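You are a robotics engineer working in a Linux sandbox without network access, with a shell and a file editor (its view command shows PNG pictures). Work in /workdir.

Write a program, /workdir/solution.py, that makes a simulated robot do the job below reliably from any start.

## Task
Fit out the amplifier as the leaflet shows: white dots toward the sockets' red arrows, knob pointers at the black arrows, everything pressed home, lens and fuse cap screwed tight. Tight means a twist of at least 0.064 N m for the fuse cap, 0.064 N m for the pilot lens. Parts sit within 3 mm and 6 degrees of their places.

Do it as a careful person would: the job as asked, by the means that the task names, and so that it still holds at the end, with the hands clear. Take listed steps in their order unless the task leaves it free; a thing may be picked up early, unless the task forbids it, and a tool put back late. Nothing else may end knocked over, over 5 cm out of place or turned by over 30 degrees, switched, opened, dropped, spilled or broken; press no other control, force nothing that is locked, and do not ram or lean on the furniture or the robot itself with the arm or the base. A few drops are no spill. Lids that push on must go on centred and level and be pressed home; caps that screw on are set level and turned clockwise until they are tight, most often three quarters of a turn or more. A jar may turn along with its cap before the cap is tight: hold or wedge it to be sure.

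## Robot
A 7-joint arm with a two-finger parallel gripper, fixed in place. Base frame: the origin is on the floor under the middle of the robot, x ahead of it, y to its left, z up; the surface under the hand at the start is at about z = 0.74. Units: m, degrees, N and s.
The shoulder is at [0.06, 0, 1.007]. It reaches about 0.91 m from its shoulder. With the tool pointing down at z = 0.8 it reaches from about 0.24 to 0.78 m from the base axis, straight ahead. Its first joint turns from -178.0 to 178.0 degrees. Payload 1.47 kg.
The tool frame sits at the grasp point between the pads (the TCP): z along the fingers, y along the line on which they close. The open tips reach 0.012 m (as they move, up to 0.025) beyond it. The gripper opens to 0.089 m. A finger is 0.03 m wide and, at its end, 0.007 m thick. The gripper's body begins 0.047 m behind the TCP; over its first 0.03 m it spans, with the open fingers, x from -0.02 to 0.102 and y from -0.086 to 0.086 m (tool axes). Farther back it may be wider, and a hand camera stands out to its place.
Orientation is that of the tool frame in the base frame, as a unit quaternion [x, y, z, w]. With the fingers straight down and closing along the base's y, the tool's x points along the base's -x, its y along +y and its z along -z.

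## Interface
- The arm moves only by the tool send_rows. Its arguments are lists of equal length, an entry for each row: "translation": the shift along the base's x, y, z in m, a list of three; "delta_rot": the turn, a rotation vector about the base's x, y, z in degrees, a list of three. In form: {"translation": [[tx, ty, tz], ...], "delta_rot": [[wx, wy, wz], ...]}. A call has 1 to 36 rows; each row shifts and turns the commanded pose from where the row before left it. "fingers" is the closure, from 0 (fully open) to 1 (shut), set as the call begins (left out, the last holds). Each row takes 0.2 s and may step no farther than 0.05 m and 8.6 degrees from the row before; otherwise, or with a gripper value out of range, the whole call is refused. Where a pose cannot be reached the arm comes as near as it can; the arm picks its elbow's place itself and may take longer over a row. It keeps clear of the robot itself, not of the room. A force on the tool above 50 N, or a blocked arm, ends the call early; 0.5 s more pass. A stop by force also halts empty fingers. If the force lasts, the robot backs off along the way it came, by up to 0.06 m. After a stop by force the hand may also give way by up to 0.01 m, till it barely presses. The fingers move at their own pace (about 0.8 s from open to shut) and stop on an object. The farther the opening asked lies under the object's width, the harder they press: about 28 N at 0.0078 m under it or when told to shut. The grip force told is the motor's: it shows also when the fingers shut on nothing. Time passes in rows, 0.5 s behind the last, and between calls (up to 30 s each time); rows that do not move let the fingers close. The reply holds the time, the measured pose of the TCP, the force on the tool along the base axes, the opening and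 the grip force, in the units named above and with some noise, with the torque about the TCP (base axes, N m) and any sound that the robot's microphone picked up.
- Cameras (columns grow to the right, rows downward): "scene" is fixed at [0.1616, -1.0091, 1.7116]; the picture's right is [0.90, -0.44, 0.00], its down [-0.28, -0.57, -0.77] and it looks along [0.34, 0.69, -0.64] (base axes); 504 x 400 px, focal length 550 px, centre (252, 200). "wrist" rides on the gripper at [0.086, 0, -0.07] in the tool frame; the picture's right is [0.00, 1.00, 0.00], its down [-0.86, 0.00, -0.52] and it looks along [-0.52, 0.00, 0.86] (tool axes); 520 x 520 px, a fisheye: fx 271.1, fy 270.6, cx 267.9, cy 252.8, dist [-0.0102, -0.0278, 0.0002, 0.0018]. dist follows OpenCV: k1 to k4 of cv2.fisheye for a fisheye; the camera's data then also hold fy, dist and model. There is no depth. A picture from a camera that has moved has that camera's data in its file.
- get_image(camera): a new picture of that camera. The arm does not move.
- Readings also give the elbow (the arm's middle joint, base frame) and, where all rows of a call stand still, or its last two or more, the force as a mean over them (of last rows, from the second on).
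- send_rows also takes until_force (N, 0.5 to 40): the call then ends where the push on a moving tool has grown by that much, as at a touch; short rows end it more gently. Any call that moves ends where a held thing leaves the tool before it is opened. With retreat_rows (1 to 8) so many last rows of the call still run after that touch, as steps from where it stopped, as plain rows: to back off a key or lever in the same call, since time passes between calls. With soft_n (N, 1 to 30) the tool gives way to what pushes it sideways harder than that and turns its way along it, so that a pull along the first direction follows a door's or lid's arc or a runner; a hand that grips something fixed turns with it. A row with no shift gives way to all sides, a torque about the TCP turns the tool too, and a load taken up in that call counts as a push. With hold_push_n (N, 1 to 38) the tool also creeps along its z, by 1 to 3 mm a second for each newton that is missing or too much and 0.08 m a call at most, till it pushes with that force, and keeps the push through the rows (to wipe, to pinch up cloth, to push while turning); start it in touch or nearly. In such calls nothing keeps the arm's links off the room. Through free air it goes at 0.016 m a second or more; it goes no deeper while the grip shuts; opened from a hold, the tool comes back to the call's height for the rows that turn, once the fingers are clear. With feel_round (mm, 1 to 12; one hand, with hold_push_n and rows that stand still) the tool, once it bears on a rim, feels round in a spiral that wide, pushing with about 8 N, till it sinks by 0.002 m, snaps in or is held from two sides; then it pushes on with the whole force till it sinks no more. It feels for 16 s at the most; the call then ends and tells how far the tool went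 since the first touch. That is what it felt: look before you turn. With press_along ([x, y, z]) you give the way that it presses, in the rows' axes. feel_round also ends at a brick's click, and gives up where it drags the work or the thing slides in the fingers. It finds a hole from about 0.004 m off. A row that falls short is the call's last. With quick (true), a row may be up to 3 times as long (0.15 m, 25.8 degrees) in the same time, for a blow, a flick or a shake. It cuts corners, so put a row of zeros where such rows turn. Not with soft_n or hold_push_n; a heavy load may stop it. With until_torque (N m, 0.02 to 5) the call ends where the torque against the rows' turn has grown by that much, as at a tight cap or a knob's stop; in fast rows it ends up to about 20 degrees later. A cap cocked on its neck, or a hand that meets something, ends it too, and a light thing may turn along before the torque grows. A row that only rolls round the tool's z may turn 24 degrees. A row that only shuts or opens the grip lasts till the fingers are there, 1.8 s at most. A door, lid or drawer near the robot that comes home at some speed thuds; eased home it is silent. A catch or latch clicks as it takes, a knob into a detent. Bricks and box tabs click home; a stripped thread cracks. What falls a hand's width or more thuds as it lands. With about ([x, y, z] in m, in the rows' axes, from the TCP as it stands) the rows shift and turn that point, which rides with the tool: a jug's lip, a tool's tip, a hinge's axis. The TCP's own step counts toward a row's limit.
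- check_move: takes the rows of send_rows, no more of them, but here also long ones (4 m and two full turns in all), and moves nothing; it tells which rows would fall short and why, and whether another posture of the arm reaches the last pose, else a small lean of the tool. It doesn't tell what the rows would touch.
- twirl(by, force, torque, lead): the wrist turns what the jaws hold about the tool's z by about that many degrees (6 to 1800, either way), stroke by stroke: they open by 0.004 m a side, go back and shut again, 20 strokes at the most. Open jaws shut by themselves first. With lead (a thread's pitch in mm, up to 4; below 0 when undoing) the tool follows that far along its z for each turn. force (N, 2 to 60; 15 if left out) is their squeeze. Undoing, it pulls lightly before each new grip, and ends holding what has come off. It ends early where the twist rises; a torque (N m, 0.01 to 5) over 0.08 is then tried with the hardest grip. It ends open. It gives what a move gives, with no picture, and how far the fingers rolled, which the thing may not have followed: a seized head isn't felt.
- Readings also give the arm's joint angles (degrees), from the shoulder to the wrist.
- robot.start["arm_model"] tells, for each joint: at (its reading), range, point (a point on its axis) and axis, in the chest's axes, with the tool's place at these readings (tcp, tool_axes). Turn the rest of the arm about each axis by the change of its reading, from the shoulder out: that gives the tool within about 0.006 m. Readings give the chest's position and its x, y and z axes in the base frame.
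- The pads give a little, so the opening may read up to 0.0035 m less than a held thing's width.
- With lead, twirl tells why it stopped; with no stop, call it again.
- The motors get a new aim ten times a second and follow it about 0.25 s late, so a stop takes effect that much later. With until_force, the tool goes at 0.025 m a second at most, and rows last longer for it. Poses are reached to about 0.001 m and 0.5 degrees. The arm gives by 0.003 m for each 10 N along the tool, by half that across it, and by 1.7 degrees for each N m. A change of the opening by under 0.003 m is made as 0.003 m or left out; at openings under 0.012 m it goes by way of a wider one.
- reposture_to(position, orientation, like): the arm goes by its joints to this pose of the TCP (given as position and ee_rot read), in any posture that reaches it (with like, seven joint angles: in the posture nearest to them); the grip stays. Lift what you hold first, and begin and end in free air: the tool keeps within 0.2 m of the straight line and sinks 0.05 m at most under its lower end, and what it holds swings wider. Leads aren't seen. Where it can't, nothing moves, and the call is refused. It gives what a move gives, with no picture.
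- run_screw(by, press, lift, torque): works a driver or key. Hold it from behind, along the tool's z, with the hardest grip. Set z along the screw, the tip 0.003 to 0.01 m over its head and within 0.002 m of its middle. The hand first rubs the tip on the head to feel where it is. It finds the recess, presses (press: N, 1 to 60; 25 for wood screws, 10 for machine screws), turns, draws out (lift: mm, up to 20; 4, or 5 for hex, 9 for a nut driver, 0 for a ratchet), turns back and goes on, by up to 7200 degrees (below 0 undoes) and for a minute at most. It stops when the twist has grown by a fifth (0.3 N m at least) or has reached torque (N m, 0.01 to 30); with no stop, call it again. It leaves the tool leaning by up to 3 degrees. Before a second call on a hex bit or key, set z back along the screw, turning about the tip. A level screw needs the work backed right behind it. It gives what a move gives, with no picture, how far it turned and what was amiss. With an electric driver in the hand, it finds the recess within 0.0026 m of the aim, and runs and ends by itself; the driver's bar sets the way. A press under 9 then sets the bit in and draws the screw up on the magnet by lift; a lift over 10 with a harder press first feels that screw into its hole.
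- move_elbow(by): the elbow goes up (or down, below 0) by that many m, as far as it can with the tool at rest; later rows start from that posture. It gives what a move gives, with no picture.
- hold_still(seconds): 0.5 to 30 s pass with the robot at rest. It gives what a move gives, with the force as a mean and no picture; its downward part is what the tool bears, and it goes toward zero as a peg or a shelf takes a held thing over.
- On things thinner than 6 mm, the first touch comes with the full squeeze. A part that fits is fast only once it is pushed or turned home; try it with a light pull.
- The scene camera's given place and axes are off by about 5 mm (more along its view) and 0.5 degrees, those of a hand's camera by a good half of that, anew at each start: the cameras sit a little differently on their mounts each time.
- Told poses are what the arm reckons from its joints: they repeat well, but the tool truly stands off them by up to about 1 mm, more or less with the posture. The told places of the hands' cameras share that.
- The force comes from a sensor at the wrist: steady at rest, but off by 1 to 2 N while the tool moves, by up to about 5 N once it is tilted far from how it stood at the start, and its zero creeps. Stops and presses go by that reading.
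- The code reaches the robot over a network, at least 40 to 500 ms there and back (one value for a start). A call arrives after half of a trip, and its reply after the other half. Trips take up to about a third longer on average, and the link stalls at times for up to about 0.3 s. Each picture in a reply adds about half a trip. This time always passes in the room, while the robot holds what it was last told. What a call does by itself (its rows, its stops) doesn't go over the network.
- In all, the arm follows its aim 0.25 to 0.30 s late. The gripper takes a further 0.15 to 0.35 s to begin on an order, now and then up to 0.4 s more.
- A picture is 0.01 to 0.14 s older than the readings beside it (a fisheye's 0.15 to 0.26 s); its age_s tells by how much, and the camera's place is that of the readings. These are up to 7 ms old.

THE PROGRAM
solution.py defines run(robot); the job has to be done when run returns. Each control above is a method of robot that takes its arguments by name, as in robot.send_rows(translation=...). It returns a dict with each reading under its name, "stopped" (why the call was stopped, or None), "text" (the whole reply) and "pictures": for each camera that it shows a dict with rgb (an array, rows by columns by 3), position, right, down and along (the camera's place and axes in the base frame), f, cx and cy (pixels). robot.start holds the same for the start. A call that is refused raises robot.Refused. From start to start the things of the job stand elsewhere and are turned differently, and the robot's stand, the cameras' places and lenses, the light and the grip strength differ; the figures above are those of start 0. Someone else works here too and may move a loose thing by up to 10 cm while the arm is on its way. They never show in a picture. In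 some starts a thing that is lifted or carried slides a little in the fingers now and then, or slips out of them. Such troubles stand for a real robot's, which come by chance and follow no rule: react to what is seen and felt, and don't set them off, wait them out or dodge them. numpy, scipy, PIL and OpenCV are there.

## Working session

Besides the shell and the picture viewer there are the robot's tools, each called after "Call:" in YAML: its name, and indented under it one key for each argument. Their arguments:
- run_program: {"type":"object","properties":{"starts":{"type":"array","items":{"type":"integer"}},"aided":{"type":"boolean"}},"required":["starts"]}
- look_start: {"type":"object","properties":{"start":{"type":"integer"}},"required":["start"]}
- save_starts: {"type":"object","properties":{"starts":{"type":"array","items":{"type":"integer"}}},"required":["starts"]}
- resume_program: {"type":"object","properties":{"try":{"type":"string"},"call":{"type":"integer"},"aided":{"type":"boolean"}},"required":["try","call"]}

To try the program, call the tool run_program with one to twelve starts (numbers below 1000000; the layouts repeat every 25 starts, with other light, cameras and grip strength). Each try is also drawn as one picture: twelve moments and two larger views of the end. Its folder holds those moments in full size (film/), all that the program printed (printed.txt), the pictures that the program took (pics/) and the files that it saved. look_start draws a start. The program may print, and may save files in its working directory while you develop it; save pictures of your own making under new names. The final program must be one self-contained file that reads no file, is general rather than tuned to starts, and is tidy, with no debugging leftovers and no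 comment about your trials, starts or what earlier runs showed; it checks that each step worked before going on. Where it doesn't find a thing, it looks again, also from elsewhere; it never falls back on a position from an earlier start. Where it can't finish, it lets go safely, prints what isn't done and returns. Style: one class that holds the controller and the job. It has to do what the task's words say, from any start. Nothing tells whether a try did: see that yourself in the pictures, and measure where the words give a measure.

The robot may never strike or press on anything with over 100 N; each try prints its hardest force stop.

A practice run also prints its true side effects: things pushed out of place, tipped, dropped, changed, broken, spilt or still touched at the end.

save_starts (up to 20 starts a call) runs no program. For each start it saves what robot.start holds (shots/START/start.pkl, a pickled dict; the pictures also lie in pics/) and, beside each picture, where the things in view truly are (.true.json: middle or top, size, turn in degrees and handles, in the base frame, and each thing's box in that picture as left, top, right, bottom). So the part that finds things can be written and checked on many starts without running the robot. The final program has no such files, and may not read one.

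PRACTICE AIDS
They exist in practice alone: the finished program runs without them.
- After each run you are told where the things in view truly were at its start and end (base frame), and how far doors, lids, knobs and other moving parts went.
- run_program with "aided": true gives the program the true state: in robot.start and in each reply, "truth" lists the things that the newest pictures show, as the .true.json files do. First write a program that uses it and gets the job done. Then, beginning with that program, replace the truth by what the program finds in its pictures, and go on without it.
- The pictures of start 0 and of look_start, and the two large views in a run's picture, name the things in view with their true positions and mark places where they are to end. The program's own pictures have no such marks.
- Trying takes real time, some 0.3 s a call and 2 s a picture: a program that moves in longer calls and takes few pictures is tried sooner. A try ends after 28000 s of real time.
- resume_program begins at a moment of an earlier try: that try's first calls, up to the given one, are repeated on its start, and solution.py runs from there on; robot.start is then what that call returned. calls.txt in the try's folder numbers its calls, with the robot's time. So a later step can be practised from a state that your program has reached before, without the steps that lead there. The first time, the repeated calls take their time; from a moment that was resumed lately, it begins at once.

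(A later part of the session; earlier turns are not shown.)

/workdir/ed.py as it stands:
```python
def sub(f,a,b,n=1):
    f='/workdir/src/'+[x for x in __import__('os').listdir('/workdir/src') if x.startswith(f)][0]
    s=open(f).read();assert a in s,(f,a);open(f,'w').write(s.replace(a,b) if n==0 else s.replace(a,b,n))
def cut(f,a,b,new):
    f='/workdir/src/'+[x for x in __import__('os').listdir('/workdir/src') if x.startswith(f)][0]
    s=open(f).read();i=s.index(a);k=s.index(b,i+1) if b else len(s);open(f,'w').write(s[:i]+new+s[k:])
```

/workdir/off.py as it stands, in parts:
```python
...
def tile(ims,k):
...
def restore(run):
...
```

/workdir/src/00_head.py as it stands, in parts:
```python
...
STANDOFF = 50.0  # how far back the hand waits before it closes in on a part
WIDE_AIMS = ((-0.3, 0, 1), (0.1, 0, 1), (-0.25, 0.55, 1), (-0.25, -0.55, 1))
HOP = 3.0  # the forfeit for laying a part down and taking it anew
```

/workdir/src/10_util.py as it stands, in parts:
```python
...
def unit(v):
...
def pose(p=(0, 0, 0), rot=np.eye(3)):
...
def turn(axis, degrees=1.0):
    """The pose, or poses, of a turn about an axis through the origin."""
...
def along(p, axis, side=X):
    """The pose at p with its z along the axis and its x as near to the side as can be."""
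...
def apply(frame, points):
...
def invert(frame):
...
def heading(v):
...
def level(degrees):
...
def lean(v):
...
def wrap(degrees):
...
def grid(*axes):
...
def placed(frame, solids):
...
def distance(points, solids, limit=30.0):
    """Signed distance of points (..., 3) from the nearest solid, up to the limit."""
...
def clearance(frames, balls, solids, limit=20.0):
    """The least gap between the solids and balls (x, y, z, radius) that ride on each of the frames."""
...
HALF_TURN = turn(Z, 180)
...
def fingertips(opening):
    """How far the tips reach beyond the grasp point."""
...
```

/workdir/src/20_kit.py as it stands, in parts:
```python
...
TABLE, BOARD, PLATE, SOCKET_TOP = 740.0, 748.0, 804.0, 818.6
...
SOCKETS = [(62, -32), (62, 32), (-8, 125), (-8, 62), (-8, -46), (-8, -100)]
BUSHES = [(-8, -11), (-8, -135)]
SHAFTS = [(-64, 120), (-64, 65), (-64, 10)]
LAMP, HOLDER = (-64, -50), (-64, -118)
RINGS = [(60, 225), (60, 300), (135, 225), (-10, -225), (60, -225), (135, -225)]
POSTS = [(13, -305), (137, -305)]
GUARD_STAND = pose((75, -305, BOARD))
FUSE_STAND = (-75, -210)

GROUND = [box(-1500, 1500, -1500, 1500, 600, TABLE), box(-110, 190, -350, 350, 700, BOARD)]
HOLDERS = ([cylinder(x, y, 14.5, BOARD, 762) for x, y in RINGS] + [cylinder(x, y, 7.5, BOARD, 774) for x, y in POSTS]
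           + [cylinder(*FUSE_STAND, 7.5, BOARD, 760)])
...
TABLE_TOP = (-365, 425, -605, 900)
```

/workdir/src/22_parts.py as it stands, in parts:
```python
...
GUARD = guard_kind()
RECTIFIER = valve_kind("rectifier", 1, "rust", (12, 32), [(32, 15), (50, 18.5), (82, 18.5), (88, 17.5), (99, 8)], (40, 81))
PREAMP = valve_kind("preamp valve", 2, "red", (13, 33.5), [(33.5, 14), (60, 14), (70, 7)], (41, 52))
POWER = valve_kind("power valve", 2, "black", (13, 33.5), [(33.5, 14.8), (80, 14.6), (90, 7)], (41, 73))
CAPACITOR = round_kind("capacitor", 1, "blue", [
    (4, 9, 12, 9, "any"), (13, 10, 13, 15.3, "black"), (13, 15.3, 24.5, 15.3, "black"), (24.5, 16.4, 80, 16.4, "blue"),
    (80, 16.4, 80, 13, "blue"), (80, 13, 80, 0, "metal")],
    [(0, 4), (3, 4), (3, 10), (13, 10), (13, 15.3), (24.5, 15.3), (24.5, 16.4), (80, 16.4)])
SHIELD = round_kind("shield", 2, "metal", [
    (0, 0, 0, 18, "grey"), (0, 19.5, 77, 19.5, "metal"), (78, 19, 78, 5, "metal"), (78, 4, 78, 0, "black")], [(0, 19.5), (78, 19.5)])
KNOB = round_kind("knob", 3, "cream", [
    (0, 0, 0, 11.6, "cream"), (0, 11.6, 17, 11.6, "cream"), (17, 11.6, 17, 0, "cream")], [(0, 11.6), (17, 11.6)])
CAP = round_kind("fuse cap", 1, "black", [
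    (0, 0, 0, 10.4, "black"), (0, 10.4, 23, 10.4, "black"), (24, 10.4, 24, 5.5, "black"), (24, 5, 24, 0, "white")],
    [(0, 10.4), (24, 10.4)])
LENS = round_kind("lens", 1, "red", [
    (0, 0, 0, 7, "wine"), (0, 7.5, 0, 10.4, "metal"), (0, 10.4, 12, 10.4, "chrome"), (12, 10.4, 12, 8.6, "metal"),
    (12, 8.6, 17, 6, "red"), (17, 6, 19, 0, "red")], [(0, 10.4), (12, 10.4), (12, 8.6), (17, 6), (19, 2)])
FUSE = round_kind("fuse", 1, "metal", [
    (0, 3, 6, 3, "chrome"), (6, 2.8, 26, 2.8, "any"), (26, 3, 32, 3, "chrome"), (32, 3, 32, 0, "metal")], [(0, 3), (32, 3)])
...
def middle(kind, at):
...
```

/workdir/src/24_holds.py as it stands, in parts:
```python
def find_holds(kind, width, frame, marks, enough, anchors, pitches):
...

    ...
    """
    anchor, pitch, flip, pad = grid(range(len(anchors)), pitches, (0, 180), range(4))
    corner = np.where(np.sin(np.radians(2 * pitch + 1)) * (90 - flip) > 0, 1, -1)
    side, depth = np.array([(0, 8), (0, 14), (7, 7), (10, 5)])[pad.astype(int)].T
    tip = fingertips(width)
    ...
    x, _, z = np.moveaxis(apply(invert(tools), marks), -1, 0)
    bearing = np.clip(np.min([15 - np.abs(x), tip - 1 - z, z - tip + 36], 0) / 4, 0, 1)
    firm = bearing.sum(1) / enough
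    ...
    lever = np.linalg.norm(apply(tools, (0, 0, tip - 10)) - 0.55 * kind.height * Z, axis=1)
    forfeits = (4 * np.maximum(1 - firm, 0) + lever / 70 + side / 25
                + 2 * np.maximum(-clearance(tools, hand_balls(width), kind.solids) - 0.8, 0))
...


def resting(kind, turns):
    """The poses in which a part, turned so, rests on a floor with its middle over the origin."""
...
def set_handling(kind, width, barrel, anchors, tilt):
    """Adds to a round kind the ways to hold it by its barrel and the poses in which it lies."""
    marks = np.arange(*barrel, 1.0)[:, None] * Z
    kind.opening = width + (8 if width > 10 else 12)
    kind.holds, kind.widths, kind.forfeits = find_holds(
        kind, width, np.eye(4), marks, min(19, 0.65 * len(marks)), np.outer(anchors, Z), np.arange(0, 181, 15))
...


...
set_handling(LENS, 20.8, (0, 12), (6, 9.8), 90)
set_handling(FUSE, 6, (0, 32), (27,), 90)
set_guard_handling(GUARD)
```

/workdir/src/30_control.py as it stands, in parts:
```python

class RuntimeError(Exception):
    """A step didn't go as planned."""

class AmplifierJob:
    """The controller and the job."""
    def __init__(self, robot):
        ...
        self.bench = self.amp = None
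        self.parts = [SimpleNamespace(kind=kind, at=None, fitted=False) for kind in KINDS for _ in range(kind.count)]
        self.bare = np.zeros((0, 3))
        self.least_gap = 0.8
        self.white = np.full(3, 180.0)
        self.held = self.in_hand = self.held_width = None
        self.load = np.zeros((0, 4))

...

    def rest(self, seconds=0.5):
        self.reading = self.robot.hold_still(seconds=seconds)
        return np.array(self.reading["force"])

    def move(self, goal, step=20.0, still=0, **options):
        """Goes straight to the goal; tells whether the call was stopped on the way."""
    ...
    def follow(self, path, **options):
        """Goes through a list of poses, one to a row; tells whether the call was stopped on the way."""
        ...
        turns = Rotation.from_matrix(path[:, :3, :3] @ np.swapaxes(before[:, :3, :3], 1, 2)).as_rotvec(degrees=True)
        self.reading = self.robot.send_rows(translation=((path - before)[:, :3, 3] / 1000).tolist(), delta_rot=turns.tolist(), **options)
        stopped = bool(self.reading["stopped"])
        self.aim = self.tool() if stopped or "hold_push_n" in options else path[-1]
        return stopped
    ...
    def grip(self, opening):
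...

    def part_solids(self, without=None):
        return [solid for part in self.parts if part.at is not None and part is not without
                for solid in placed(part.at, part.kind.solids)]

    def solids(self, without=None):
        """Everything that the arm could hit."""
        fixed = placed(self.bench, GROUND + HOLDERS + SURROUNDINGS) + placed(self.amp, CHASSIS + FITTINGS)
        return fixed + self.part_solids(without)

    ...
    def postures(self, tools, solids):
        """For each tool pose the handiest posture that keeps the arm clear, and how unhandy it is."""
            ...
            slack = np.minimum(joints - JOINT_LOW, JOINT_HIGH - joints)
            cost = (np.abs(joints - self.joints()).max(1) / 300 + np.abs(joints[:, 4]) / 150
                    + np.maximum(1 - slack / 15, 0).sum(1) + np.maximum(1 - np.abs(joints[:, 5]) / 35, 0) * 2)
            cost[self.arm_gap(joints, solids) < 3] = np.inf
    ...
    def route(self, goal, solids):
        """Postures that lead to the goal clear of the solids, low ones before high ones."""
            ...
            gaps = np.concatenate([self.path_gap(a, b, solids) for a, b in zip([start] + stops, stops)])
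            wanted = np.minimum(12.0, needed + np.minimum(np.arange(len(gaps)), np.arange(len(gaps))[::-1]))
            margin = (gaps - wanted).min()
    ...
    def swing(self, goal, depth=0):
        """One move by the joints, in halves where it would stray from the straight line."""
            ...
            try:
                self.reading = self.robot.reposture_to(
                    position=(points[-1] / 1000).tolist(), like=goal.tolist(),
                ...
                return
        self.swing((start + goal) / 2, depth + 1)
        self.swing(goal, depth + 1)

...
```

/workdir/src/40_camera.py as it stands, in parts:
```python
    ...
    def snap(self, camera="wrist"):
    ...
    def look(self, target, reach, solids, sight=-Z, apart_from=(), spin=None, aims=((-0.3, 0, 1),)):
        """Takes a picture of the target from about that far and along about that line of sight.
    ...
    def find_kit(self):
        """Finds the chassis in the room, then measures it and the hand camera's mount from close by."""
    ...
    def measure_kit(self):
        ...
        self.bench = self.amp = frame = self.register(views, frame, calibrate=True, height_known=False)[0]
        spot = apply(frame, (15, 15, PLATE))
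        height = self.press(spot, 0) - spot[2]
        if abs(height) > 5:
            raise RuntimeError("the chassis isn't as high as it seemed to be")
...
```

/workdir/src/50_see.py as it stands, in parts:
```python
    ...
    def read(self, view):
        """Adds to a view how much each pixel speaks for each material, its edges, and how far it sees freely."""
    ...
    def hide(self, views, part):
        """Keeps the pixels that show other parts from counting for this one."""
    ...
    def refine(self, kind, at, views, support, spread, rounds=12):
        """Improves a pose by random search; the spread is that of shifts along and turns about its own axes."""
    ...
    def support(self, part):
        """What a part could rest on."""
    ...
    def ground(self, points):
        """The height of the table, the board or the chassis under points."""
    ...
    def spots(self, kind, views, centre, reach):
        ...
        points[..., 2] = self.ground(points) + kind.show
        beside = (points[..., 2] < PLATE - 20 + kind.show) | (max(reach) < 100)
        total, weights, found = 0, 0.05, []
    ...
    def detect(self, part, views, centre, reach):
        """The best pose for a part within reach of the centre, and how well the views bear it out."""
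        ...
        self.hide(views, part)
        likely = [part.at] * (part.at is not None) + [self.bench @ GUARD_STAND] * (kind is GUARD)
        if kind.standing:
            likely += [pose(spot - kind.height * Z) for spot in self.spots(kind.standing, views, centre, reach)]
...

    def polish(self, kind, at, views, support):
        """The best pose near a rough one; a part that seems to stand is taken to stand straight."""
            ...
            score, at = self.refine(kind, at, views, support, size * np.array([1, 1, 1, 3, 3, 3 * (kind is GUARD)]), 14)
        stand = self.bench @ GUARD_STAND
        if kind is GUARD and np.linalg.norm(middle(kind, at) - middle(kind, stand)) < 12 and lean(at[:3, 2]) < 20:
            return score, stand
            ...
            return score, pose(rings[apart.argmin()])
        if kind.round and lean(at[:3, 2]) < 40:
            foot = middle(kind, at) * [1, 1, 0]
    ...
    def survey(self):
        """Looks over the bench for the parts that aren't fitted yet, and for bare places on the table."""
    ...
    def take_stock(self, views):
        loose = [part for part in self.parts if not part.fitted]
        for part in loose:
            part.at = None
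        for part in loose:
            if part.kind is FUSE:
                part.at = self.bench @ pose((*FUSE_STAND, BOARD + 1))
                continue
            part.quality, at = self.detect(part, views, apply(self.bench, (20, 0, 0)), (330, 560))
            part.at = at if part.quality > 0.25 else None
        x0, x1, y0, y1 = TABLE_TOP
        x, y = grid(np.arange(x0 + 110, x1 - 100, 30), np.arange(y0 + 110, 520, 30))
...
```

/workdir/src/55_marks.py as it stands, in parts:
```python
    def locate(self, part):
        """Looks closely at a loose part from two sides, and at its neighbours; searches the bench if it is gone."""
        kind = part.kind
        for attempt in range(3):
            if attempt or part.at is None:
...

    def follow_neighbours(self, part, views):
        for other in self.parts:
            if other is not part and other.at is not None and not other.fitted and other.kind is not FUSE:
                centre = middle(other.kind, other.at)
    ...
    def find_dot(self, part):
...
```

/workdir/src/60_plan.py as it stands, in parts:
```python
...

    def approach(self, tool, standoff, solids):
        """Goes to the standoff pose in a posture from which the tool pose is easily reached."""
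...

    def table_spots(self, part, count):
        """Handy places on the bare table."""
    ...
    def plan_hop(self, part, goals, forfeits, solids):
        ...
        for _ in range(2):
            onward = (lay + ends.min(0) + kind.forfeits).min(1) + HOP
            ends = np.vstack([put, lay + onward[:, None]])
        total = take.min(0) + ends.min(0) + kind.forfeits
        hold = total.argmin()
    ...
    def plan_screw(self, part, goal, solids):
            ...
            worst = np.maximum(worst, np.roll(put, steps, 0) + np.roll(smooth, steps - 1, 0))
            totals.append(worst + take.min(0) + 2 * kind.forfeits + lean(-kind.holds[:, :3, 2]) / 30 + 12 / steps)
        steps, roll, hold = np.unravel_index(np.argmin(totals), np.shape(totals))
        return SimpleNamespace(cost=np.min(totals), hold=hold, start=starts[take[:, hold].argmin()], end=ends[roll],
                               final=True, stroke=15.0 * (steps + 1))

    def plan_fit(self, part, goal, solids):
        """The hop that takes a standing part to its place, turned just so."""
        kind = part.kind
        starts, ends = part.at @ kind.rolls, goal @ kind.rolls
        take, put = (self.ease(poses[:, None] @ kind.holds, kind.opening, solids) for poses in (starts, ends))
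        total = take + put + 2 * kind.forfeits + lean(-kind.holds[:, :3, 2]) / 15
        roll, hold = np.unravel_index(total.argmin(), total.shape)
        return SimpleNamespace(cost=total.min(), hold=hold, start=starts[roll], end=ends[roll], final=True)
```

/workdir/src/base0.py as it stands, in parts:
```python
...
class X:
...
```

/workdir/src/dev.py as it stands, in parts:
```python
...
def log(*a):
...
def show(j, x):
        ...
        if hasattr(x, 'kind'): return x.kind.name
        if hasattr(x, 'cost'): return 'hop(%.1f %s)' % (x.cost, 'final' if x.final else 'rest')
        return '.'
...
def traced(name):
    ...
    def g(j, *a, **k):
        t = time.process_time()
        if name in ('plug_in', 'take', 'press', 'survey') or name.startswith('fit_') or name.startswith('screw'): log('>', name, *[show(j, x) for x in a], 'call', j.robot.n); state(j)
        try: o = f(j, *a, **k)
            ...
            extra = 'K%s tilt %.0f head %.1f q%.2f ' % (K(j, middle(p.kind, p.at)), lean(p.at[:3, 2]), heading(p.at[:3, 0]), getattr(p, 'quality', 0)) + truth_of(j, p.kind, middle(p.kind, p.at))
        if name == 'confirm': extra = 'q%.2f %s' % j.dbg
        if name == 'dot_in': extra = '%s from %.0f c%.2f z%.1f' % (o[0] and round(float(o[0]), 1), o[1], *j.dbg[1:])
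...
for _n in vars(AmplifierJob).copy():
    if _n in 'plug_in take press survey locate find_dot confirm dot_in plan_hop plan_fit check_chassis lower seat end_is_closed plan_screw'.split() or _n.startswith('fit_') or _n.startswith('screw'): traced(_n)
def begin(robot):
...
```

```bash
cd /workdir && cat > /tmp/e.py <<'EOF'
from ed import *
# holds
sub('24','''    anchor, pitch, flip, pad = grid(range(len(anchors)), pitches, (0, 180), range(4))
''','''    pads = [(0, 8), (0, 14), (7, 7), (10, 5)] + [(-7, 7), (-10, 5), (0, 5)] * (kind.height < 30) + [(0, 2), (13, 1.5)] * (width < 10)
    anchor, pitch, flip, pad = grid(range(len(anchors)), pitches, (0, 180), range(len(pads)))
''')
sub('24','''np.array([(0, 8), (0, 14), (7, 7), (10, 5)])[pad.astype(int)].T''','''np.array(pads)[pad.astype(int)].T''')
sub('24','''lever / 70 + side / 25''','''lever / 70 + np.abs(side) / 25''')
sub('24','''tip - 1 - z, z - tip + 36], 0) / 4, 0, 1)''','''tip - z - width / 25, z - tip + 36], 0) / min(4, width / 4), 0, 1)''')
sub('24','''    kind.opening = width + (8 if width > 10 else 12)
''','''    kind.opening, kind.anchors = width + (8 if width > 10 else 12), anchors
''')
sub('24','''set_handling(FUSE, 6, (0, 32), (27,), 90)''','''set_handling(FUSE, 6, (14, 32), (27,), 90)''')
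# control
cut('30','''class RuntimeError''','''class AmplifierJob''','\n')
sub('30','''        self.parts = [SimpleNamespace(kind=kind, at=None, fitted=False) for kind in KINDS for _ in range(kind.count)]
''','''        self.parts = [SimpleNamespace(kind=kind, at=None, last=None, fitted=False, forfeits=kind.forfeits.copy())
                      for kind in KINDS for _ in range(kind.count)]
''')
sub('30','''        self.least_gap = 0.8
''','')
sub('60','self.least_gap','0.8')
sub('30','''        self.held = self.in_hand = self.held_width = None
''','''        self.held = self.in_hand = self.held_width = self.hop = None
        self.heard = set()
''')
sub('30','''    def rest(self, seconds=0.5):
        self.reading = self.robot.hold_still(seconds=seconds)
        return np.array(self.reading["force"])
''','''    def note(self, reading):
        """Keeps a reply and the sounds in it; tells whether its call was stopped on the way."""
        self.reading = reading
        for line in reading["text"].splitlines():
            if line.startswith("heard"):
                self.heard.update(sound for sound in ("snap", "pop") if sound in line)
        return bool(reading["stopped"])

    def rest(self, seconds=0.5):
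        self.note(self.robot.hold_still(seconds=seconds))
        return np.array(self.reading["force"])
''')
cut('30','''        self.reading = self.robot.send_rows(''','''        self.aim = self.tool() if stopped or''','''        shifts = (path - before)[:, :3, 3] / 1000
        stopped = self.note(self.robot.send_rows(translation=shifts.tolist(), delta_rot=turns.tolist(), **options))
''')
cut('30','''                self.reading = self.robot.reposture_to(''','''                return
        self.swing(''','''                stopped = self.note(self.robot.reposture_to(
                    position=(points[-1] / 1000).tolist(), like=goal.tolist(),
                    orientation=Rotation.from_matrix(path[-1, :3, :3]).as_quat().tolist()))
            except self.robot.Refused as refusal:
                if depth > 2:
                    raise RuntimeError(f"the arm refused a move: {refusal}")
            else:
                self.aim = self.tool() if stopped else path[-1]
                if stopped:
                    raise RuntimeError(f"a move was stopped: {self.reading['stopped']}")
''')
sub('30','''np.abs(joints[:, 4]) / 150
''','''(joints[:, 4] / 100) ** 2 + (joints[:, 5] < 0)
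''')
sub('30','''            wanted = np.minimum(12.0, needed''','''            wanted = np.minimum(19.0, needed''')
# stock
cut('50','''        for part in loose:
            part.at = None''','''        x0, x1, y0, y1 = TABLE_TOP''','''        for part in loose:
            part.at, part.last = None, part.at
        for centre, reach in (((20, 0, 0), (330, 560)), ((0, 0, 0), (95, 160))):
            for part in loose:
                if part.at is None:
                    quality, at = self.detect(part, views, apply(self.bench, centre), reach)
                    part.at, part.quality = at if quality > (0.25 if reach[0] > 200 else 0.4) else None, quality
''')
sub('50','''| (max(reach) < 100)''','''| (max(reach) < 200)''')
sub('50','''        likely = [part.at] * (part.at is not None) + [self.bench @ GUARD_STAND] * (kind is GUARD)
''','''        likely = [at for at in (part.last if part.at is None else part.at, self.stand(kind)) if at is not None
                  and np.abs(apply(invert(pose(centre, self.bench[:3, :3])), middle(kind, at))[:2] / reach).max() < 1]
''')
cut('50','''        stand = self.bench @ GUARD_STAND
''','''        if kind.round and lean(at[:3, 2]) < 40''','''        stand = self.stand(kind)
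        if stand is not None and np.linalg.norm(middle(kind, at) - middle(kind, stand)) < 12 and lean(at[:3, 2]) < 20:
            return score, stand
        seats = np.vstack([apply(self.bench, [(x, y, BOARD + 1) for x, y in RINGS]),
                           apply(self.amp, [(x, y, VALVE_FOOT) for x, y in SOCKETS])])
        apart = np.linalg.norm(seats - at[:3, 3], axis=1)
        if kind.keyed and lean(at[:3, 2]) < 30 and apart.min() < 25:
            return score, pose(seats[apart.argmin()])
''')
sub('50','''    def polish(self''','''    def stand(self, kind):
        """The pose of the guard or the fuse in its stand on the board."""
        return self.bench @ STANDS[kind.name] if kind.name in STANDS else None

    def polish(self''')
sub('20','''GUARD_STAND = pose((75, -305, BOARD))
FUSE_STAND = (-75, -210)
''','''FUSE_STAND = (-75, -210)
STANDS = {"guard": pose((75, -305, BOARD)), "fuse": pose((*FUSE_STAND, BOARD + 1))}
VALVE_FOOT = 805.5
''')
cut('55','''        kind = part.kind
        for attempt in range(3):''','''    def follow_neighbours''','''        kind, missed = part.kind, False
        for _ in range(4):
            if missed or part.at is None:
                self.survey()
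            missed = True
            if part.at is None:
                continue
            target, solids, reach = middle(kind, part.at), self.solids(), 140 + kind.height / 2
            views = [self.look(target, reach, solids, -Z + 0.6 * (kind.keyed and lean(part.at[:3, 2]) < 20) * unit(target * [1, 1, 0]))]
            views.append(self.look(target, reach, solids, apart_from=views))
            for radius in (15 + kind.height / 2, 150):
                quality, at = self.detect(part, views, target, (radius, radius))
                if quality > kind.least:
                    part.at, part.quality, missed = at, quality, False
                    if np.linalg.norm(middle(kind, at) - target) < 40:
                        self.follow_neighbours(part, views)
                        return views
                    break
        raise RuntimeError(f"the {kind.name} wasn't found")

''')
sub('55',''' and not other.fitted and other.kind is not FUSE:''',''' and not other.fitted:''')
# plan
sub('60','''lay + ends.min(0) + kind.forfeits''','''lay + ends.min(0) + part.forfeits''')
sub('60','''take.min(0) + ends.min(0) + kind.forfeits''','''take.min(0) + ends.min(0) + part.forfeits''')
sub('60','''            totals.append(worst + take.min(0) + 2 * kind.forfeits + lean(-kind.holds[:, :3, 2]) / 30 + 12 / steps)
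        steps, roll, hold = np.unravel_index(np.argmin(totals), np.shape(totals))
        return SimpleNamespace(cost=np.min(totals), hold=hold, start=starts[take[:, hold].argmin()], end=ends[roll],
                               final=True, stroke=15.0 * (steps + 1))
''','''            totals.append(worst + 2 * part.forfeits + lean(-kind.holds[:, :3, 2]) / 30 + 20 / steps)
        total = np.array(totals) + take.min(0)
        steps, roll, hold = np.unravel_index(total.argmin(), total.shape)
        return SimpleNamespace(cost=total.min(), least=np.min(totals), hold=hold, start=starts[take[:, hold].argmin()],
                               end=ends[roll], final=True, stroke=15.0 * (steps + 1))
''')
cut('60','''    def plan_fit(''',None,'''    def plan_fit(self, part, goal, solids):
        """The hop that takes a standing part to its place, turned just so unless it is a shield."""
        kind = part.kind
        starts, ends = part.at @ kind.rolls, goal @ kind.rolls
        take, put = (self.ease(poses[:, None] @ kind.holds, kind.opening, solids) for poses in (starts, ends))
        put += 2 * part.forfeits + lean(-kind.holds[:, :3, 2]) / 15
        total = put + (take.min(0) if kind is SHIELD else take)
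        roll, hold = np.unravel_index(total.argmin(), total.shape)
        return SimpleNamespace(cost=total.min(), least=put.min(), hold=hold, end=ends[roll], final=True,
                               start=starts[take[:, hold].argmin() if kind is SHIELD else roll])

    def plan_nudge(self, part, solids):
        """The best way for the shut fingers to roll a lying part aside or to push it lengthways: a tool pose and a shift."""
        kind, best = part.kind, (np.inf, None, None)
        axis, centre = unit(part.at[:3, 2] * [1, 1, 0]), middle(kind, part.at)
        crests = apply(part.at, np.outer(kind.anchors, Z)) + kind.widths[0] / 2 * Z
        options = [(crests, 28 * way, 14 * way) for way in (np.cross(Z, axis), np.cross(axis, Z))]
        options += [([centre - (kind.height / 2 + 13) * way - 5 * Z], (run + 6) * way, run * way) for way in (axis, -axis) for run in (20, 45)]
        azimuth, slant, roll = grid(np.arange(0, 360, 45), (0, 15, 30), (0, 180))
        skin = apply(along(part.at[:3, 3], part.at[:3, 2], Z), kind.skin)
        upper = skin[skin[:, 2] > centre[2] - 4]
        for tips, shift, travel in options:
            if distance(upper + np.linspace(0.3, 1, 4)[:, None, None] * travel, solids).min() < -0.5:
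                continue
            side = unit(shift) if tips is crests else np.cross(Z, axis)
            hands = along((0, 0, 0), -(turn(Z, azimuth) @ turn(Y, slant))[:, :3, 2], side) @ turn(Z, roll) @ pose(-fingertips(0) * Z)
            tools = (pose(tips)[:, None] @ hands).reshape(-1, 4, 4)
            cost = np.max([self.ease(pose(share * shift) @ tools, 0, solids) for share in (0, 0.5, 1)], 0) + np.tile(slant, len(tips)) / 10
            afterwards = self.ease((pose(travel) @ part.at @ kind.rolls)[:, None] @ kind.holds, kind.opening, solids).min()
            room = distance(upper + travel + 8 * Z, solids, 20).mean()
            total = cost.min() + min(afterwards, 12) - room
            if total < best[0]:
                best = total, tools[cost.argmin()], shift
        return best[1:]

    def stands(self, part, solids):
        """Poses elsewhere in which a part can stand and be taken from above, and what each hold of it there forfeits."""
        kind = part.kind
        if kind.keyed:
            places = self.bench @ pose([(x, y, BOARD + 1) for x, y in RINGS])
            column = np.array([(0, 0, z, kind.radius) for z in range(32, 130, 10)])
            places = places[clearance(places, column, self.part_solids(part)) > 3]
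        else:
            places = self.table_spots(part, 3)
        if lean(part.at[:3, 2]) < 8:
            places = places[np.linalg.norm((places - part.at)[:, :3, 3], axis=1) > 30]
        if len(places) == 0:
            raise RuntimeError(f"no place to stand the {kind.name}")
        if kind in (GUARD, FUSE):
            return (places[:, None] @ kind.rests).reshape(-1, 4, 4), 0
        goals, slant = places[:, None] @ kind.rolls, lean(-kind.holds[:, :3, 2])
        onward = self.ease(goals[:, ::3, None] @ kind.holds[slant < 1], kind.opening, solids).min(2)
        forfeits = np.minimum(onward, 4).mean(1) + np.where(np.isfinite(onward).any(1), 0, 6)
        goals, forfeits = goals.reshape(-1, 4, 4), np.repeat(forfeits, len(kind.rolls))
        if kind.height < 30:
            tipped = goals @ pose(Z) @ resting(kind, turn(Y, -28))
            goals, forfeits = np.concatenate([goals, tipped]), np.concatenate([forfeits, forfeits + 2])
        return goals, forfeits[:, None] + kind.keyed * slant / 45
''')
EOF
python3 /tmp/e.py
cat > src/70_skills.py <<'EOF'

    # ------------------------------------------------------------------------------ skills

    def take(self, part, hop):
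        """Grips a part as planned and lifts it."""
        kind, hold, width = part.kind, part.kind.holds[hop.hold], part.kind.widths[hop.hold]
        tool = hop.start @ hold
        standoff = tool @ pose(-STANDOFF * Z)
        self.hop, hop.part = hop, part
        self.approach(tool, standoff, self.solids(), kind.opening)
        self.confirm(part)
        if self.move(tool, step=5, until_force=7):
            if np.linalg.norm((self.tool() - tool)[:3, 3]) > 3.5:
                self.move(standoff)
                raise RuntimeError(f"the fingers met something on their way to the {kind.name}")
            self.shift(Z)
        self.grip(width - 9)
        if abs(self.width() + 1 - width) > min(4.5, width / 2):
            self.grip(kind.opening)
            self.move(standoff)
            raise RuntimeError(f"the fingers missed the {kind.name}")
        self.in_hand = pose((invert(self.tool()) @ tool)[:3, 3] * [1, 0, 1]) @ invert(hold)
        self.held, self.held_width, part.at = part, self.width(), None
        self.load = np.c_[apply(self.in_hand, kind.skin), np.full(len(kind.skin), 2.0)]
        self.heard.discard("snap")
        if self.shift(40 * Z, step=5, until_force=15):
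            self.check_hold()
            raise RuntimeError(f"the {kind.name} didn't come free")
        self.check_hold()

    def confirm(self, part):
        """Makes sure from the standoff that a part still lies where it was seen."""
        view = self.snap()
        self.hide([view], part)
        quality, at = self.refine(part.kind, part.at, [view], self.support(part), (2, 2, 2, 2, 2, 0))
        centre = middle(part.kind, part.at)
        off = np.linalg.norm(np.cross(middle(part.kind, at) - centre, unit(centre - view.pose[:3, 3])))
        self.dbg = quality, off
        if part.forfeits[self.hop.hold] == part.kind.forfeits[self.hop.hold] and (quality < 0.2 or off > 5):
            raise RuntimeError(f"the {part.kind.name} has been moved")

    def check_hold(self):
        """Notes where a part that has slipped out will have landed."""
        if self.width() < self.held_width - 3:
            part, at = self.held, self.tool() @ self.in_hand
            part.at = pose((self.ground(middle(part.kind, at)) - apply(at, part.kind.skin)[:, 2].min()) * Z) @ at
            self.held, self.load = None, np.zeros((0, 4))
            raise RuntimeError(f"the {part.kind.name} slipped out of the fingers")

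    def above(self, goal):
        """How far the held part is above a pose."""
        return (self.tool() @ self.in_hand - goal)[2, 3]

    def lower(self, goal, entry):
        """Carries the held part over a pose and lowers it till it touches, which it may from the entry height on."""
        tool = goal @ invert(self.in_hand)
        self.approach(tool, pose((entry + 28) * Z) @ tool, self.solids())
        self.check_hold()
        if not self.move(pose((entry + 4) * Z) @ tool, step=5, until_force=5):
            self.move(pose(-6 * Z) @ tool, step=1.2, until_force=4)
        self.check_hold()

    def seat(self, goal, entry, rim):
        """Lowers the held part into its place; while it lands higher than the rim height, tries again a little aside."""
        tool = goal @ invert(self.in_hand)
        across = unit(tool[:3, 1] * [1, 1, 0])
        self.lower(goal, entry)
        for lengthways, sideways in PROBES:
            height = self.above(goal)
            if height < rim:
                return
            aside = pose(lengthways * np.cross(Z, across) + sideways * across) @ tool
            heights = np.linspace(height + 4, -6, min(int(height / 1.2) + 8, 30))
            self.follow(np.concatenate([[pose(4 * Z) @ self.aim], pose(np.outer(heights, Z)) @ aside]), until_force=4)
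            self.check_hold()
        if self.above(goal) > rim:
            raise RuntimeError(f"the {self.held.kind.name} didn't go into its place")

    def let_go(self, at):
        """Opens the fingers round the held part, which is then at that pose, and draws back."""
        part = self.held
        self.grip(part.kind.opening)
        part.at, self.held, self.load = at, None, np.zeros((0, 4))
        self.move(self.aim @ pose(-STANDOFF * Z), step=10)

    def set_down(self, at):
        """Puts the held part down: a standing valve in its ring, anything else on the ground."""
        kind = self.held.kind
        if (kind.keyed or kind in (GUARD, FUSE)) and lean(at[:3, 2]) < 1:
            self.seat(at, 13 if kind.round else 26, 6)
        else:
            self.lower(at, 4)
        self.let_go(at)

    def nudge(self, part):
        """Rolls or pushes a part that the fingers can't get round a little way into the open."""
        tool, shift = self.plan_nudge(part, self.solids(part)) if part.kind.round else (None, None)
        if tool is None:
            raise RuntimeError(f"no way to take the {part.kind.name}")
        self.approach(tool, pose(45 * Z) @ tool, self.solids(), 0)
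        if not self.move(pose(8 * Z) @ tool, step=5, until_force=4):
            self.move(pose(-3 * Z) @ tool, step=0.8, until_force=2.5)
        if abs(unit(shift) @ part.at[:3, 2]) < 0.3:
            self.shift(shift, step=1.2, still=3, hold_push_n=4, press_along=[0, 0, -1])
        else:
            self.shift(shift, step=1.6, until_force=8)
            self.shift(-2 * unit(shift))
        self.shift(6 * Z, step=1)
        self.shift(40 * Z)

    def twist(self, axis, degrees, step=5.0, **options):
        """Turns the hand about an upright axis."""
        angles = np.linspace(0, degrees, int(np.clip(np.ceil(abs(degrees) / step), 1, 36)) + 1)[1:]
        return self.follow(pose(axis) @ turn(Z, angles) @ pose(-axis) @ self.aim, **options)

    def torque(self, axis):
        """The torque on the tool about an upright axis."""
        force = self.rest()
        return self.reading["moment"][2] + np.cross(self.tool()[:3, 3] - axis, force)[2] / 1000

    def press(self, point, forces=()):
        """Touches a point from above with the shut fingertips, and presses on it harder and harder till it snaps.

        Tells how far above the point the tips came to rest.
        """
        solids = [solid for solid in self.solids() if distance(point[None] - 2 * Z, [solid])[0] > 0]
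        slant, roll = grid((0, 10, 20), np.arange(0, 360, 15))
        outward = unit((point - self.shoulder) * [1, 1, 0])
        tools = along(point, np.tan(np.radians(slant))[:, None] * outward - Z, level(roll)) @ pose(-fingertips(0) * Z)
        tool = tools[(self.ease(pose(6 * Z) @ tools, 0, solids) + slant).argmin()]
        self.approach(tool, pose(25 * Z) @ tool, self.solids(), 0)
        if not self.move(pose(7 * Z) @ tool, step=5, until_force=5):
            self.move(pose(-8 * Z) @ tool, step=0.6, until_force=3)
        for force in forces:
            self.shift(-22 * Z, step=1, until_force=force)
            if "snap" in self.heard:
                break
        height = (self.tool() - tool)[2, 3]
        self.move(pose(25 * Z) @ tool, step=10)
        return height
EOF
cat > src/80_job.py <<'EOF'

    # ------------------------------------------------------------------------------ fetching a part

    def examine(self, part):
        views = self.locate(part)
        if part.kind is SHIELD:
            self.find_open_end(part)
        return views

    def plan_stand(self, part):
        solids = self.solids(part)
        hop = self.plan_hop(part, *self.stands(part, solids), solids)
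        hop.final = False
        return hop

    def make_room(self, part):
        """Moves a neighbour that keeps the fingers from a part, or else nudges the part itself."""
        kind = part.kind
        tools = (part.at @ kind.rolls)[:, None] @ kind.holds
        for other in self.parts:
            if other is part or other.fitted or other.at is None:
                continue
            if distance(apply(other.at, other.kind.skin), placed(part.at, kind.solids), 60).min() < 50:
                if np.isfinite(self.ease(tools, kind.opening, self.solids(part, other)).min()) and np.isfinite(self.plan_stand(other).cost):
                    self.examine(other)
                    hop = self.plan_stand(other)
                    if np.isfinite(hop.cost):
                        self.take(other, hop)
                        return self.set_down(hop.end)
        self.nudge(part)

    def fetch(self, part, goal):
        """Takes a part in a hold that suits its place, after standing it up or giving it room where need be."""
        kind, moved = part.kind, False
        for _ in range(10):
            views = self.examine(part)
            solids = self.solids(part)
            if kind in (GUARD, FUSE):
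                hop = self.plan_hop(part, goal @ kind.rolls, lean(-kind.holds[:, :3, 2]) / 20, solids)
            elif lean(part.at[:3, 2]) < 8:
                if kind.keyed:
                    self.find_dot(part)
                elif kind is KNOB:
                    part.at = along(part.at[:3, 3], Z, sum(level(self.pointer_in(view, part.at)) for view in views))
                hop = (self.plan_screw if kind in (CAP, LENS) else self.plan_fit)(part, goal, solids)
                if not np.isfinite(hop.least):
                    raise RuntimeError(f"the hand can't reach the {kind.name}'s place")
                if not np.isfinite(hop.cost) or (hop.cost > hop.least + 4 and not moved):
                    other = self.plan_stand(part)
                    hop, moved = other if np.isfinite(other.cost) else hop, True
            else:
                hop = self.plan_stand(part)
            if not np.isfinite(hop.cost):
                self.make_room(part)
                continue
            self.take(part, hop)
            if hop.final:
                return hop
            self.set_down(hop.end)
        raise RuntimeError(f"the {kind.name} couldn't be taken the right way")

    # ------------------------------------------------------------------------------ the steps

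    def press_home(self, part):
        height = self.press(apply(part.at, part.kind.height * Z), (20, 31, 40))
        if not -4 < height < (3 if "snap" in self.heard else 1.5):
            raise RuntimeError(f"the {part.kind.name} isn't home")

    def push_on(self, part, goal, entry, rim):
        """Sets a valve, the capacitor, a shield or the guard in its place and presses it home."""
        self.seat(self.fetch(part, goal).end, entry, rim)
        self.shift(-20 * Z, step=1, until_force=10)
        self.let_go(goal)
        self.press_home(part)

    def insert_fuse(self, part, goal, entry, rim):
        self.seat(self.fetch(part, goal).end, entry, rim)
        self.let_go(goal)
        if abs(self.press(apply(goal, FUSE.height * Z))) > 3.5:
            raise RuntimeError("the fuse isn't in its holder")

    def screw_on(self, part, goal, entry, rim):
        hop = self.fetch(part, goal)
        self.lower(hop.end, entry)
        self.drive(part, goal, hop)

    def drive(self, part, goal, hop):
        axis, width = goal[:3, 3], part.kind.widths[hop.hold]
        log("DRIVE", self.above(goal))
        for stroke in range(14):
            start, zero = self.aim, self.torque(axis)
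            stopped = self.twist(axis, -hop.stroke, hold_push_n=5, press_along=[0, 0, -1], until_torque=0.1)
            twist = self.torque(axis) - zero
            turned = wrap(heading((self.tool() @ invert(start))[:, 0]))
            log("STROKE", stroke, "turned %.0f twist %.3f zero %.3f above %.2f" % (turned, twist, zero, self.above(goal)), self.reading["force"])
            if stopped and twist > 0.08:
                break
            self.grip(part.kind.opening)
            self.aim = self.tool()
            self.twist(axis, -turned, step=8)
            self.grip(width - 9)
        self.let_go(goal)

    def fit_knob(self, part, goal, entry, rim):
        """Sets a knob on its shaft, turns it till its pointer is right and presses it home."""
        hop = self.fetch(part, goal)
        self.seat(hop.end, entry, rim)
        tool = self.aim
        self.let_go(goal)
        for _ in range(4):
            view = self.look(apply(goal, KNOB.height * Z), 130, self.solids())
            error = wrap(self.pointer_in(view, goal) - heading(goal[:3, 0]))
            log("POINTER", error, truth_of(self, KNOB, goal[:3, 3]))
            if abs(error) < 2.5:
                return self.press_home(part)
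            self.approach(tool, tool @ pose(-STANDOFF * Z), self.solids(), KNOB.opening)
            self.move(pose(Z) @ tool, step=5, until_force=5)
            self.grip(KNOB.widths[0] - 9)
            self.twist(goal[:3, 3], -np.clip(error, -15, 15), step=2, until_torque=0.1)
            self.grip(KNOB.opening)
            self.move(self.aim @ pose(-STANDOFF * Z), step=10)
        raise RuntimeError("a knob's pointer isn't at its arrow")

    # ------------------------------------------------------------------------------ the job

    def steps(self):
        """The leaflet's steps: the kind of part, its pose on the chassis, how it is fitted, and two heights above that pose.

        From the first of them on the part may touch; below the second it has found its way in.
        """
        valves = zip((RECTIFIER, CAPACITOR, PREAMP, PREAMP, POWER, POWER), SOCKETS)
        return ([(kind, pose((*place, VALVE_FOOT)) @ HALF_TURN, self.push_on, 13, 7) for kind, place in valves]
                + [(SHIELD, pose((*place, 805)), self.push_on, 72, 8) for place in SOCKETS[2:4]]
                + [(GUARD, pose((*np.mean(BUSHES, 0), 803)) @ turn(Z, 90), self.push_on, 50, 9),
                   (FUSE, pose((*HOLDER, 806)), self.insert_fuse, 19, 12),
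                   (LENS, pose((*LAMP, 808)), self.screw_on, 12, 9),
                   (CAP, pose((*HOLDER, 818)), self.screw_on, 22, 16)]
                + [(KNOB, pose((*place, 806)), self.fit_knob, 15, 8) for place in SHAFTS])

    def recover(self):
        """Frees the hand after a step has gone wrong; a part that it holds goes back to where it came from."""
        self.rest()
        self.aim = self.tool()
        if self.hop is not None:
            holds = self.hop.part.kind.holds
            self.hop.part.forfeits += 1.5 * (holds[:, :3, 2] @ holds[self.hop.hold, :3, 2] > 0.99)
        if self.held is not None:
            try:
                self.check_hold()
                self.shift(70 * Z, step=5, until_force=25)
                self.check_hold()
                self.set_down(self.hop.start)
            except RuntimeError:
                if self.held is not None:
                    self.shift(-150 * Z, step=4, until_force=4)
                    self.let_go(self.tool() @ self.in_hand)
        self.shift(30 * Z, step=5, until_force=15)
        self.hop = None

    def carry_out(self, kind, place, method, entry, rim):
        """Does one step, with whichever loose part of its kind is handiest, and tries again where it goes wrong."""
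        parts = [part for part in self.parts if part.kind is kind and not part.fitted]
        parts.sort(key=lambda part: 200 if part.at is None else lean(part.at[:3, 2]))
        for attempt in range(6):
            part = parts[0]
            try:
                self.check_chassis()
                method(part, self.amp @ place, entry, rim)
            except (RuntimeError, self.robot.Refused) as trouble:
                print(f"{trouble}; trying again")
                self.recover()
                if attempt % 2 and (part.at is None or np.linalg.norm((part.at - self.amp @ place)[:3, 3]) > 30):
                    parts.append(parts.pop(0))
            else:
                part.fitted, self.hop = True, None
                return True
        return False

    def work(self):
        self.find_kit()
        self.survey()
        for step in self.steps():
            if not self.carry_out(*step):
                print("not done:", step[0].name)
                return
EOF
cat > /tmp/e.py <<'EOF'
from ed import *
sub('30','''    def part_solids(self, without=None):
        return [solid for part in self.parts if part.at is not None and part is not without
''','''    def part_solids(self, *without):
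        return [solid for part in self.parts if part.at is not None and not any(part is other for other in without)
''')
sub('30','''    def solids(self, without=None):''','''    def solids(self, *without):''')
sub('30','''self.part_solids(without)''','''self.part_solids(*without)''')
cut('60','''    def approach(''','''    def table_spots''','''    def approach(self, tool, standoff, solids, opening=None):
        """Goes to the standoff pose in a posture from which the tool pose is easily reached, and sets the fingers."""
        joints, cost = self.postures(tool[None], solids)
        if not np.isfinite(cost[0]):
            raise RuntimeError("a place is out of the arm's reach")
        stops = self.route(self.posture(standoff, joints[0]), solids, max(self.opening, opening or 0))
        for stop in stops:
            if opening is not None and opening > self.opening + 1:
                self.grip(opening)
            self.swing(stop)
        if opening is not None and opening < self.opening - 1:
            self.grip(opening)

''')
sub('60','''        stops = self.route(self.posture(standoff, joints[0]), solids, max(self.opening, opening or 0))
        for stop in stops:
            if opening is not None and opening > self.opening + 1:
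                self.grip(opening)
            self.swing(stop)
        if opening is not None and opening < self.opening - 1:
            self.grip(opening)
''','''        if opening and abs(opening - self.opening) > 1:
            self.grip(opening)
        self.travel(self.posture(standoff, joints[0]), solids)
        if opening == 0:
            self.grip(0)
''')
sub('40','''        spot = apply(frame, (15, 15, PLATE))
        height = self.press(spot, 0) - spot[2]
''','''        height = self.press(apply(frame, (15, 15, PLATE)))
''')
sub('00','''HOP = 3.0''','''PROBES = [(1.7, 0), (-1.7, 0), (0, 1.4), (0, -1.4), (3.4, 0), (-3.4, 0), (1.7, 1.4), (-1.7, -1.4), (1.7, -1.4), (-1.7, 1.4),
          (5.1, 0), (-5.1, 0), (6.8, 0), (-6.8, 0)]  # where to try for a hole: along the pads and across them
HOP = 3.0''')
sub('dev','''name in ('plug_in', 'take', 'press', 'survey') or name.startswith('fit_') or name.startswith('screw')''','''name in ('push_on', 'insert_fuse', 'screw_on', 'fit_knob', 'take', 'survey', 'recover', 'nudge', 'make_room', 'drive')''')
sub('dev','''if name == 'confirm': extra = 'q%.2f %s' % j.dbg''','''if name == 'confirm': extra = 'q%.2f off %.1f' % j.dbg
        if name in ('seat', 'lower') and j.held: extra = 'above %.1f' % j.above(a[0])
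        if name == 'press': extra = str(j.heard)
        if name == 'plan_nudge': log('< plan_nudge', show(j, o[0]), o[1]); return o
        if name in ('push_on', 'insert_fuse', 'screw_on', 'fit_knob', 'take', 'recover', 'nudge', 'make_room', 'drive'): return o''')
sub('dev',"""'plug_in take press survey locate find_dot confirm dot_in plan_hop plan_fit check_chassis lower seat end_is_closed plan_screw'.split() or _n.startswith('fit_') or _n.startswith('screw')""",
"""'push_on insert_fuse screw_on fit_knob recover nudge make_room drive plan_nudge take press survey locate find_dot confirm dot_in plan_hop plan_fit check_chassis lower seat end_is_closed plan_screw'.split()""")
sub('dev','''return 'hop(%.1f %s)' % (x.cost, 'final' if x.final else 'rest')''','''return 'hop(%.1f/%.1f %s)' % (x.cost, getattr(x, 'least', 0), 'final' if x.final else 'rest')''')
sub('dev','''    if isinstance(x, list): return '.\'''','''    if isinstance(x, (list, tuple)): return '.\'''')
EOF
python3 /tmp/e.py; grep -n "kind in (" src/*.py | head; cat > t_plan.py <<'EOF'
from t_sur import *
exec(open('src/dev.py').read().split('def show')[0].split('TRUE =')[1].split('\n',1)[1])
for s in sys.argv[1].split(','):
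    j=restore(f'runs/012_start{s}');j.bare=pickle.load(open(f'tmp/bare{s}.pkl','rb'));t0=time.time();o=[]
    for p,at in zip(j.parts,pickle.load(open(f'tmp/sur{s}.pkl','rb'))): p.at=at
    txt=[]
    def take(p,hop):
        h=p.kind.holds[hop.hold];txt.append('%s%.1f/%d>%d%s'%('' if p is cur else p.kind.name[:3],hop.cost,lean(-(hop.start@h)[:3,2]),lean(-(hop.end@h)[:3,2]),'s%d'%hop.stroke if hasattr(hop,'stroke') else ''));j.held=p
    def set_down(at):
        j.held.at=pose(at[:3,3]*[1,1,0]+j.ground(at[:3,3])*Z) if j.held.kind.height<30 and lean(at[:3,2])<30 else at
    def nudge(p):
        tool,sh=j.plan_nudge(p,j.solids(p))
        if tool is None: raise RuntimeError('NONE')
        roll=abs(unit(sh)@p.at[:3,2])<.3;txt.append('ROLL' if roll else 'PUSH');p.at=pose(sh/2 if roll else sh-6*unit(sh))@p.at
    j.take,j.set_down,j.nudge=take,set_down,nudge
    j.examine=lambda p:[0];j.find_dot=lambda p:None;j.pointer_in=lambda v,a:np.random.rand()*360
    for k,pl,*_ in j.steps():
        cur=[p for p in j.parts if p.kind is k and not p.fitted][0];txt.clear()
        if cur.at is None: txt.append('missing')
        else:
            try: j.fetch(cur,j.amp@pl)
            except RuntimeError as e: txt.append('!!'+str(e))
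        cur.at=j.amp@pl;cur.fitted=True;o.append(k.name[:3]+' '+' '.join(txt))
    print(s,'%.0fs'%(time.time()-t0),' | '.join(o),flush=True)
EOF
(python3 t_plan.py 1,2,3 > /tmp/a.txt 2>&1 &  python3 t_plan.py 4,14,15 > /tmp/b.txt 2>&1; wait); cat /tmp/a.txt /tmp/b.txt
```

```text
src/60_plan.py:135:        if kind in (GUARD, FUSE):
src/70_skills.py:89:        if (kind.keyed or kind in (GUARD, FUSE)) and lean(at[:3, 2]) < 1:
src/80_job.py:38:            if kind in (GUARD, FUSE):
src/80_job.py:45:                hop = (self.plan_screw if kind in (CAP, LENS) else self.plan_fit)(part, goal, solids)
1 50s rec 6.0/25>60 0.4/0>0 | cap !!NONE | pre 4.7/47>45 0.6/0>0 | pre 8.1/1>3 4.3/63>30 0.6/0>0 | pow 8.9/15>16 4.7/46>45 0.4/0>0 | pow 5.6/15>75 0.4/0>0 | shi 5.5/8>0 2.0/45>45 0.6/0>0 | shi 6.0/6>0 2.4/45>45 0.6/0>0 | gua 2.0/15>15 | fus 0.6/0>0 | len 6.3/0>0 15.9/15>15s30 | fus 8.0/15>15s60 | kno 2.9/6>30 1.8/0>0 | kno 3.3/0>0 | kno 4.0/0>0
2 59s rec 5.7/25>60 0.5/0>0 | cap 5.4/30>60 0.6/0>0 | pre 9.5/19>12 4.5/63>30 0.6/0>0 | pre ROLL ROLL 9.9/13>12 4.0/63>30 0.6/0>0 | pow 9.7/23>14 4.1/61>30 0.4/0>0 | pow 8.2/0>1 4.2/61>30 0.3/0>0 | shi 2.7/44>45 0.4/0>0 | shi 5.9/15>0 2.2/30>60 0.4/0>0 | gua 0.6/0>0 | fus 1.3/0>0 | len !!NONE | fus 8.2/15>15s60 | kno 1.9/0>0 | kno 2.8/15>15 2.2/0>0 | kno 4.8/15>15
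3 58s rec 8.4/18>4 3.9/41>45 0.6/0>0 | cap PUSH 9.1/15>15 4.3/60>30 0.6/0>0 | pre 10.3/11>12 4.0/63>30 0.6/0>0 | pre 11.8/19>12 4.0/63>30 0.7/0>0 | pow 10.2/14>1 4.2/61>30 0.7/0>0 | pow PUSH 4.8/60>30 0.6/0>0 | shi 6.7/14>15 2.6/30>60 0.5/0>0 | shi 3.8/45>45 0.5/0>0 | gua 2.2/15>15 | fus 1.4/0>0 | len 5.3/5>2 6.5/0>0 15.5/60>60s60 | fus 8.2/15>15s60 | kno 3.0/0>0 | kno 3.1/15>15 2.4/0>0 | kno 5.2/0>0
4 85s rec 7.4/17>4 3.4/41>45 1.0/0>0 | cap 5.4/14>75 0.8/0>0 | pre 5.1/35>60 0.7/0>0 | pre 9.1/9>3 4.1/63>30 0.8/0>0 | pow 4.9/68>30 1.0/0>0 | pow gua2.6/30>60 7.5/21>75 0.7/0>0 | shi 3.2/33>60 0.7/0>0 | shi 3.2/15>75 0.7/0>0 | gua 3.9/75>15 | fus 1.4/0>0 | len 8.0/57>2 6.6/0>0 16.1/15>15s30 | fus 8.2/15>15s60 | kno 2.5/0>0 | kno 2.3/0>0 | kno 5.2/0>0
14 49s rec ROLL 9.1/25>19 3.7/26>60 0.4/0>0 | cap 4.4/60>30 0.4/0>0 | pre 9.0/12>12 4.5/63>30 0.4/0>0 | pre 8.6/23>75 0.6/0>0 | pow 0.3/6>0 | pow ROLL PUSH 8.2/20>75 0.4/0>0 | shi 3.6/15>75 0.7/0>0 | shi 2.0/38>45 0.3/0>0 | gua 9.2/35>60 3.7/75>15 | fus 1.0/0>0 | len !!the hand can't reach the lens's place | fus 22.6/0>0s15 | kno 2.1/0>0 | kno 2.3/0>0 | kno 4.8/0>0
15 46s rec 8.4/20>19 3.6/56>30 0.5/0>0 | cap ROLL 9.1/14>15 4.8/30>60 0.9/0>0 | pre 8.6/3>3 4.5/63>30 0.8/0>0 | pre 0.9/0>0 | pow 9.3/12>14 4.5/61>30 0.6/0>0 | pow 0.8/0>0 | shi 3.2/21>75 0.4/0>0 | shi 4.0/60>30 0.3/0>0 | gua 0.8/0>0 | fus 1.2/0>0 | len 11.7/15>15s75 | fus 8.2/15>15s60 | kno 1.9/0>0 2.1/0>0 | kno 1.6/0>0 | kno 5.4/15>15
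```

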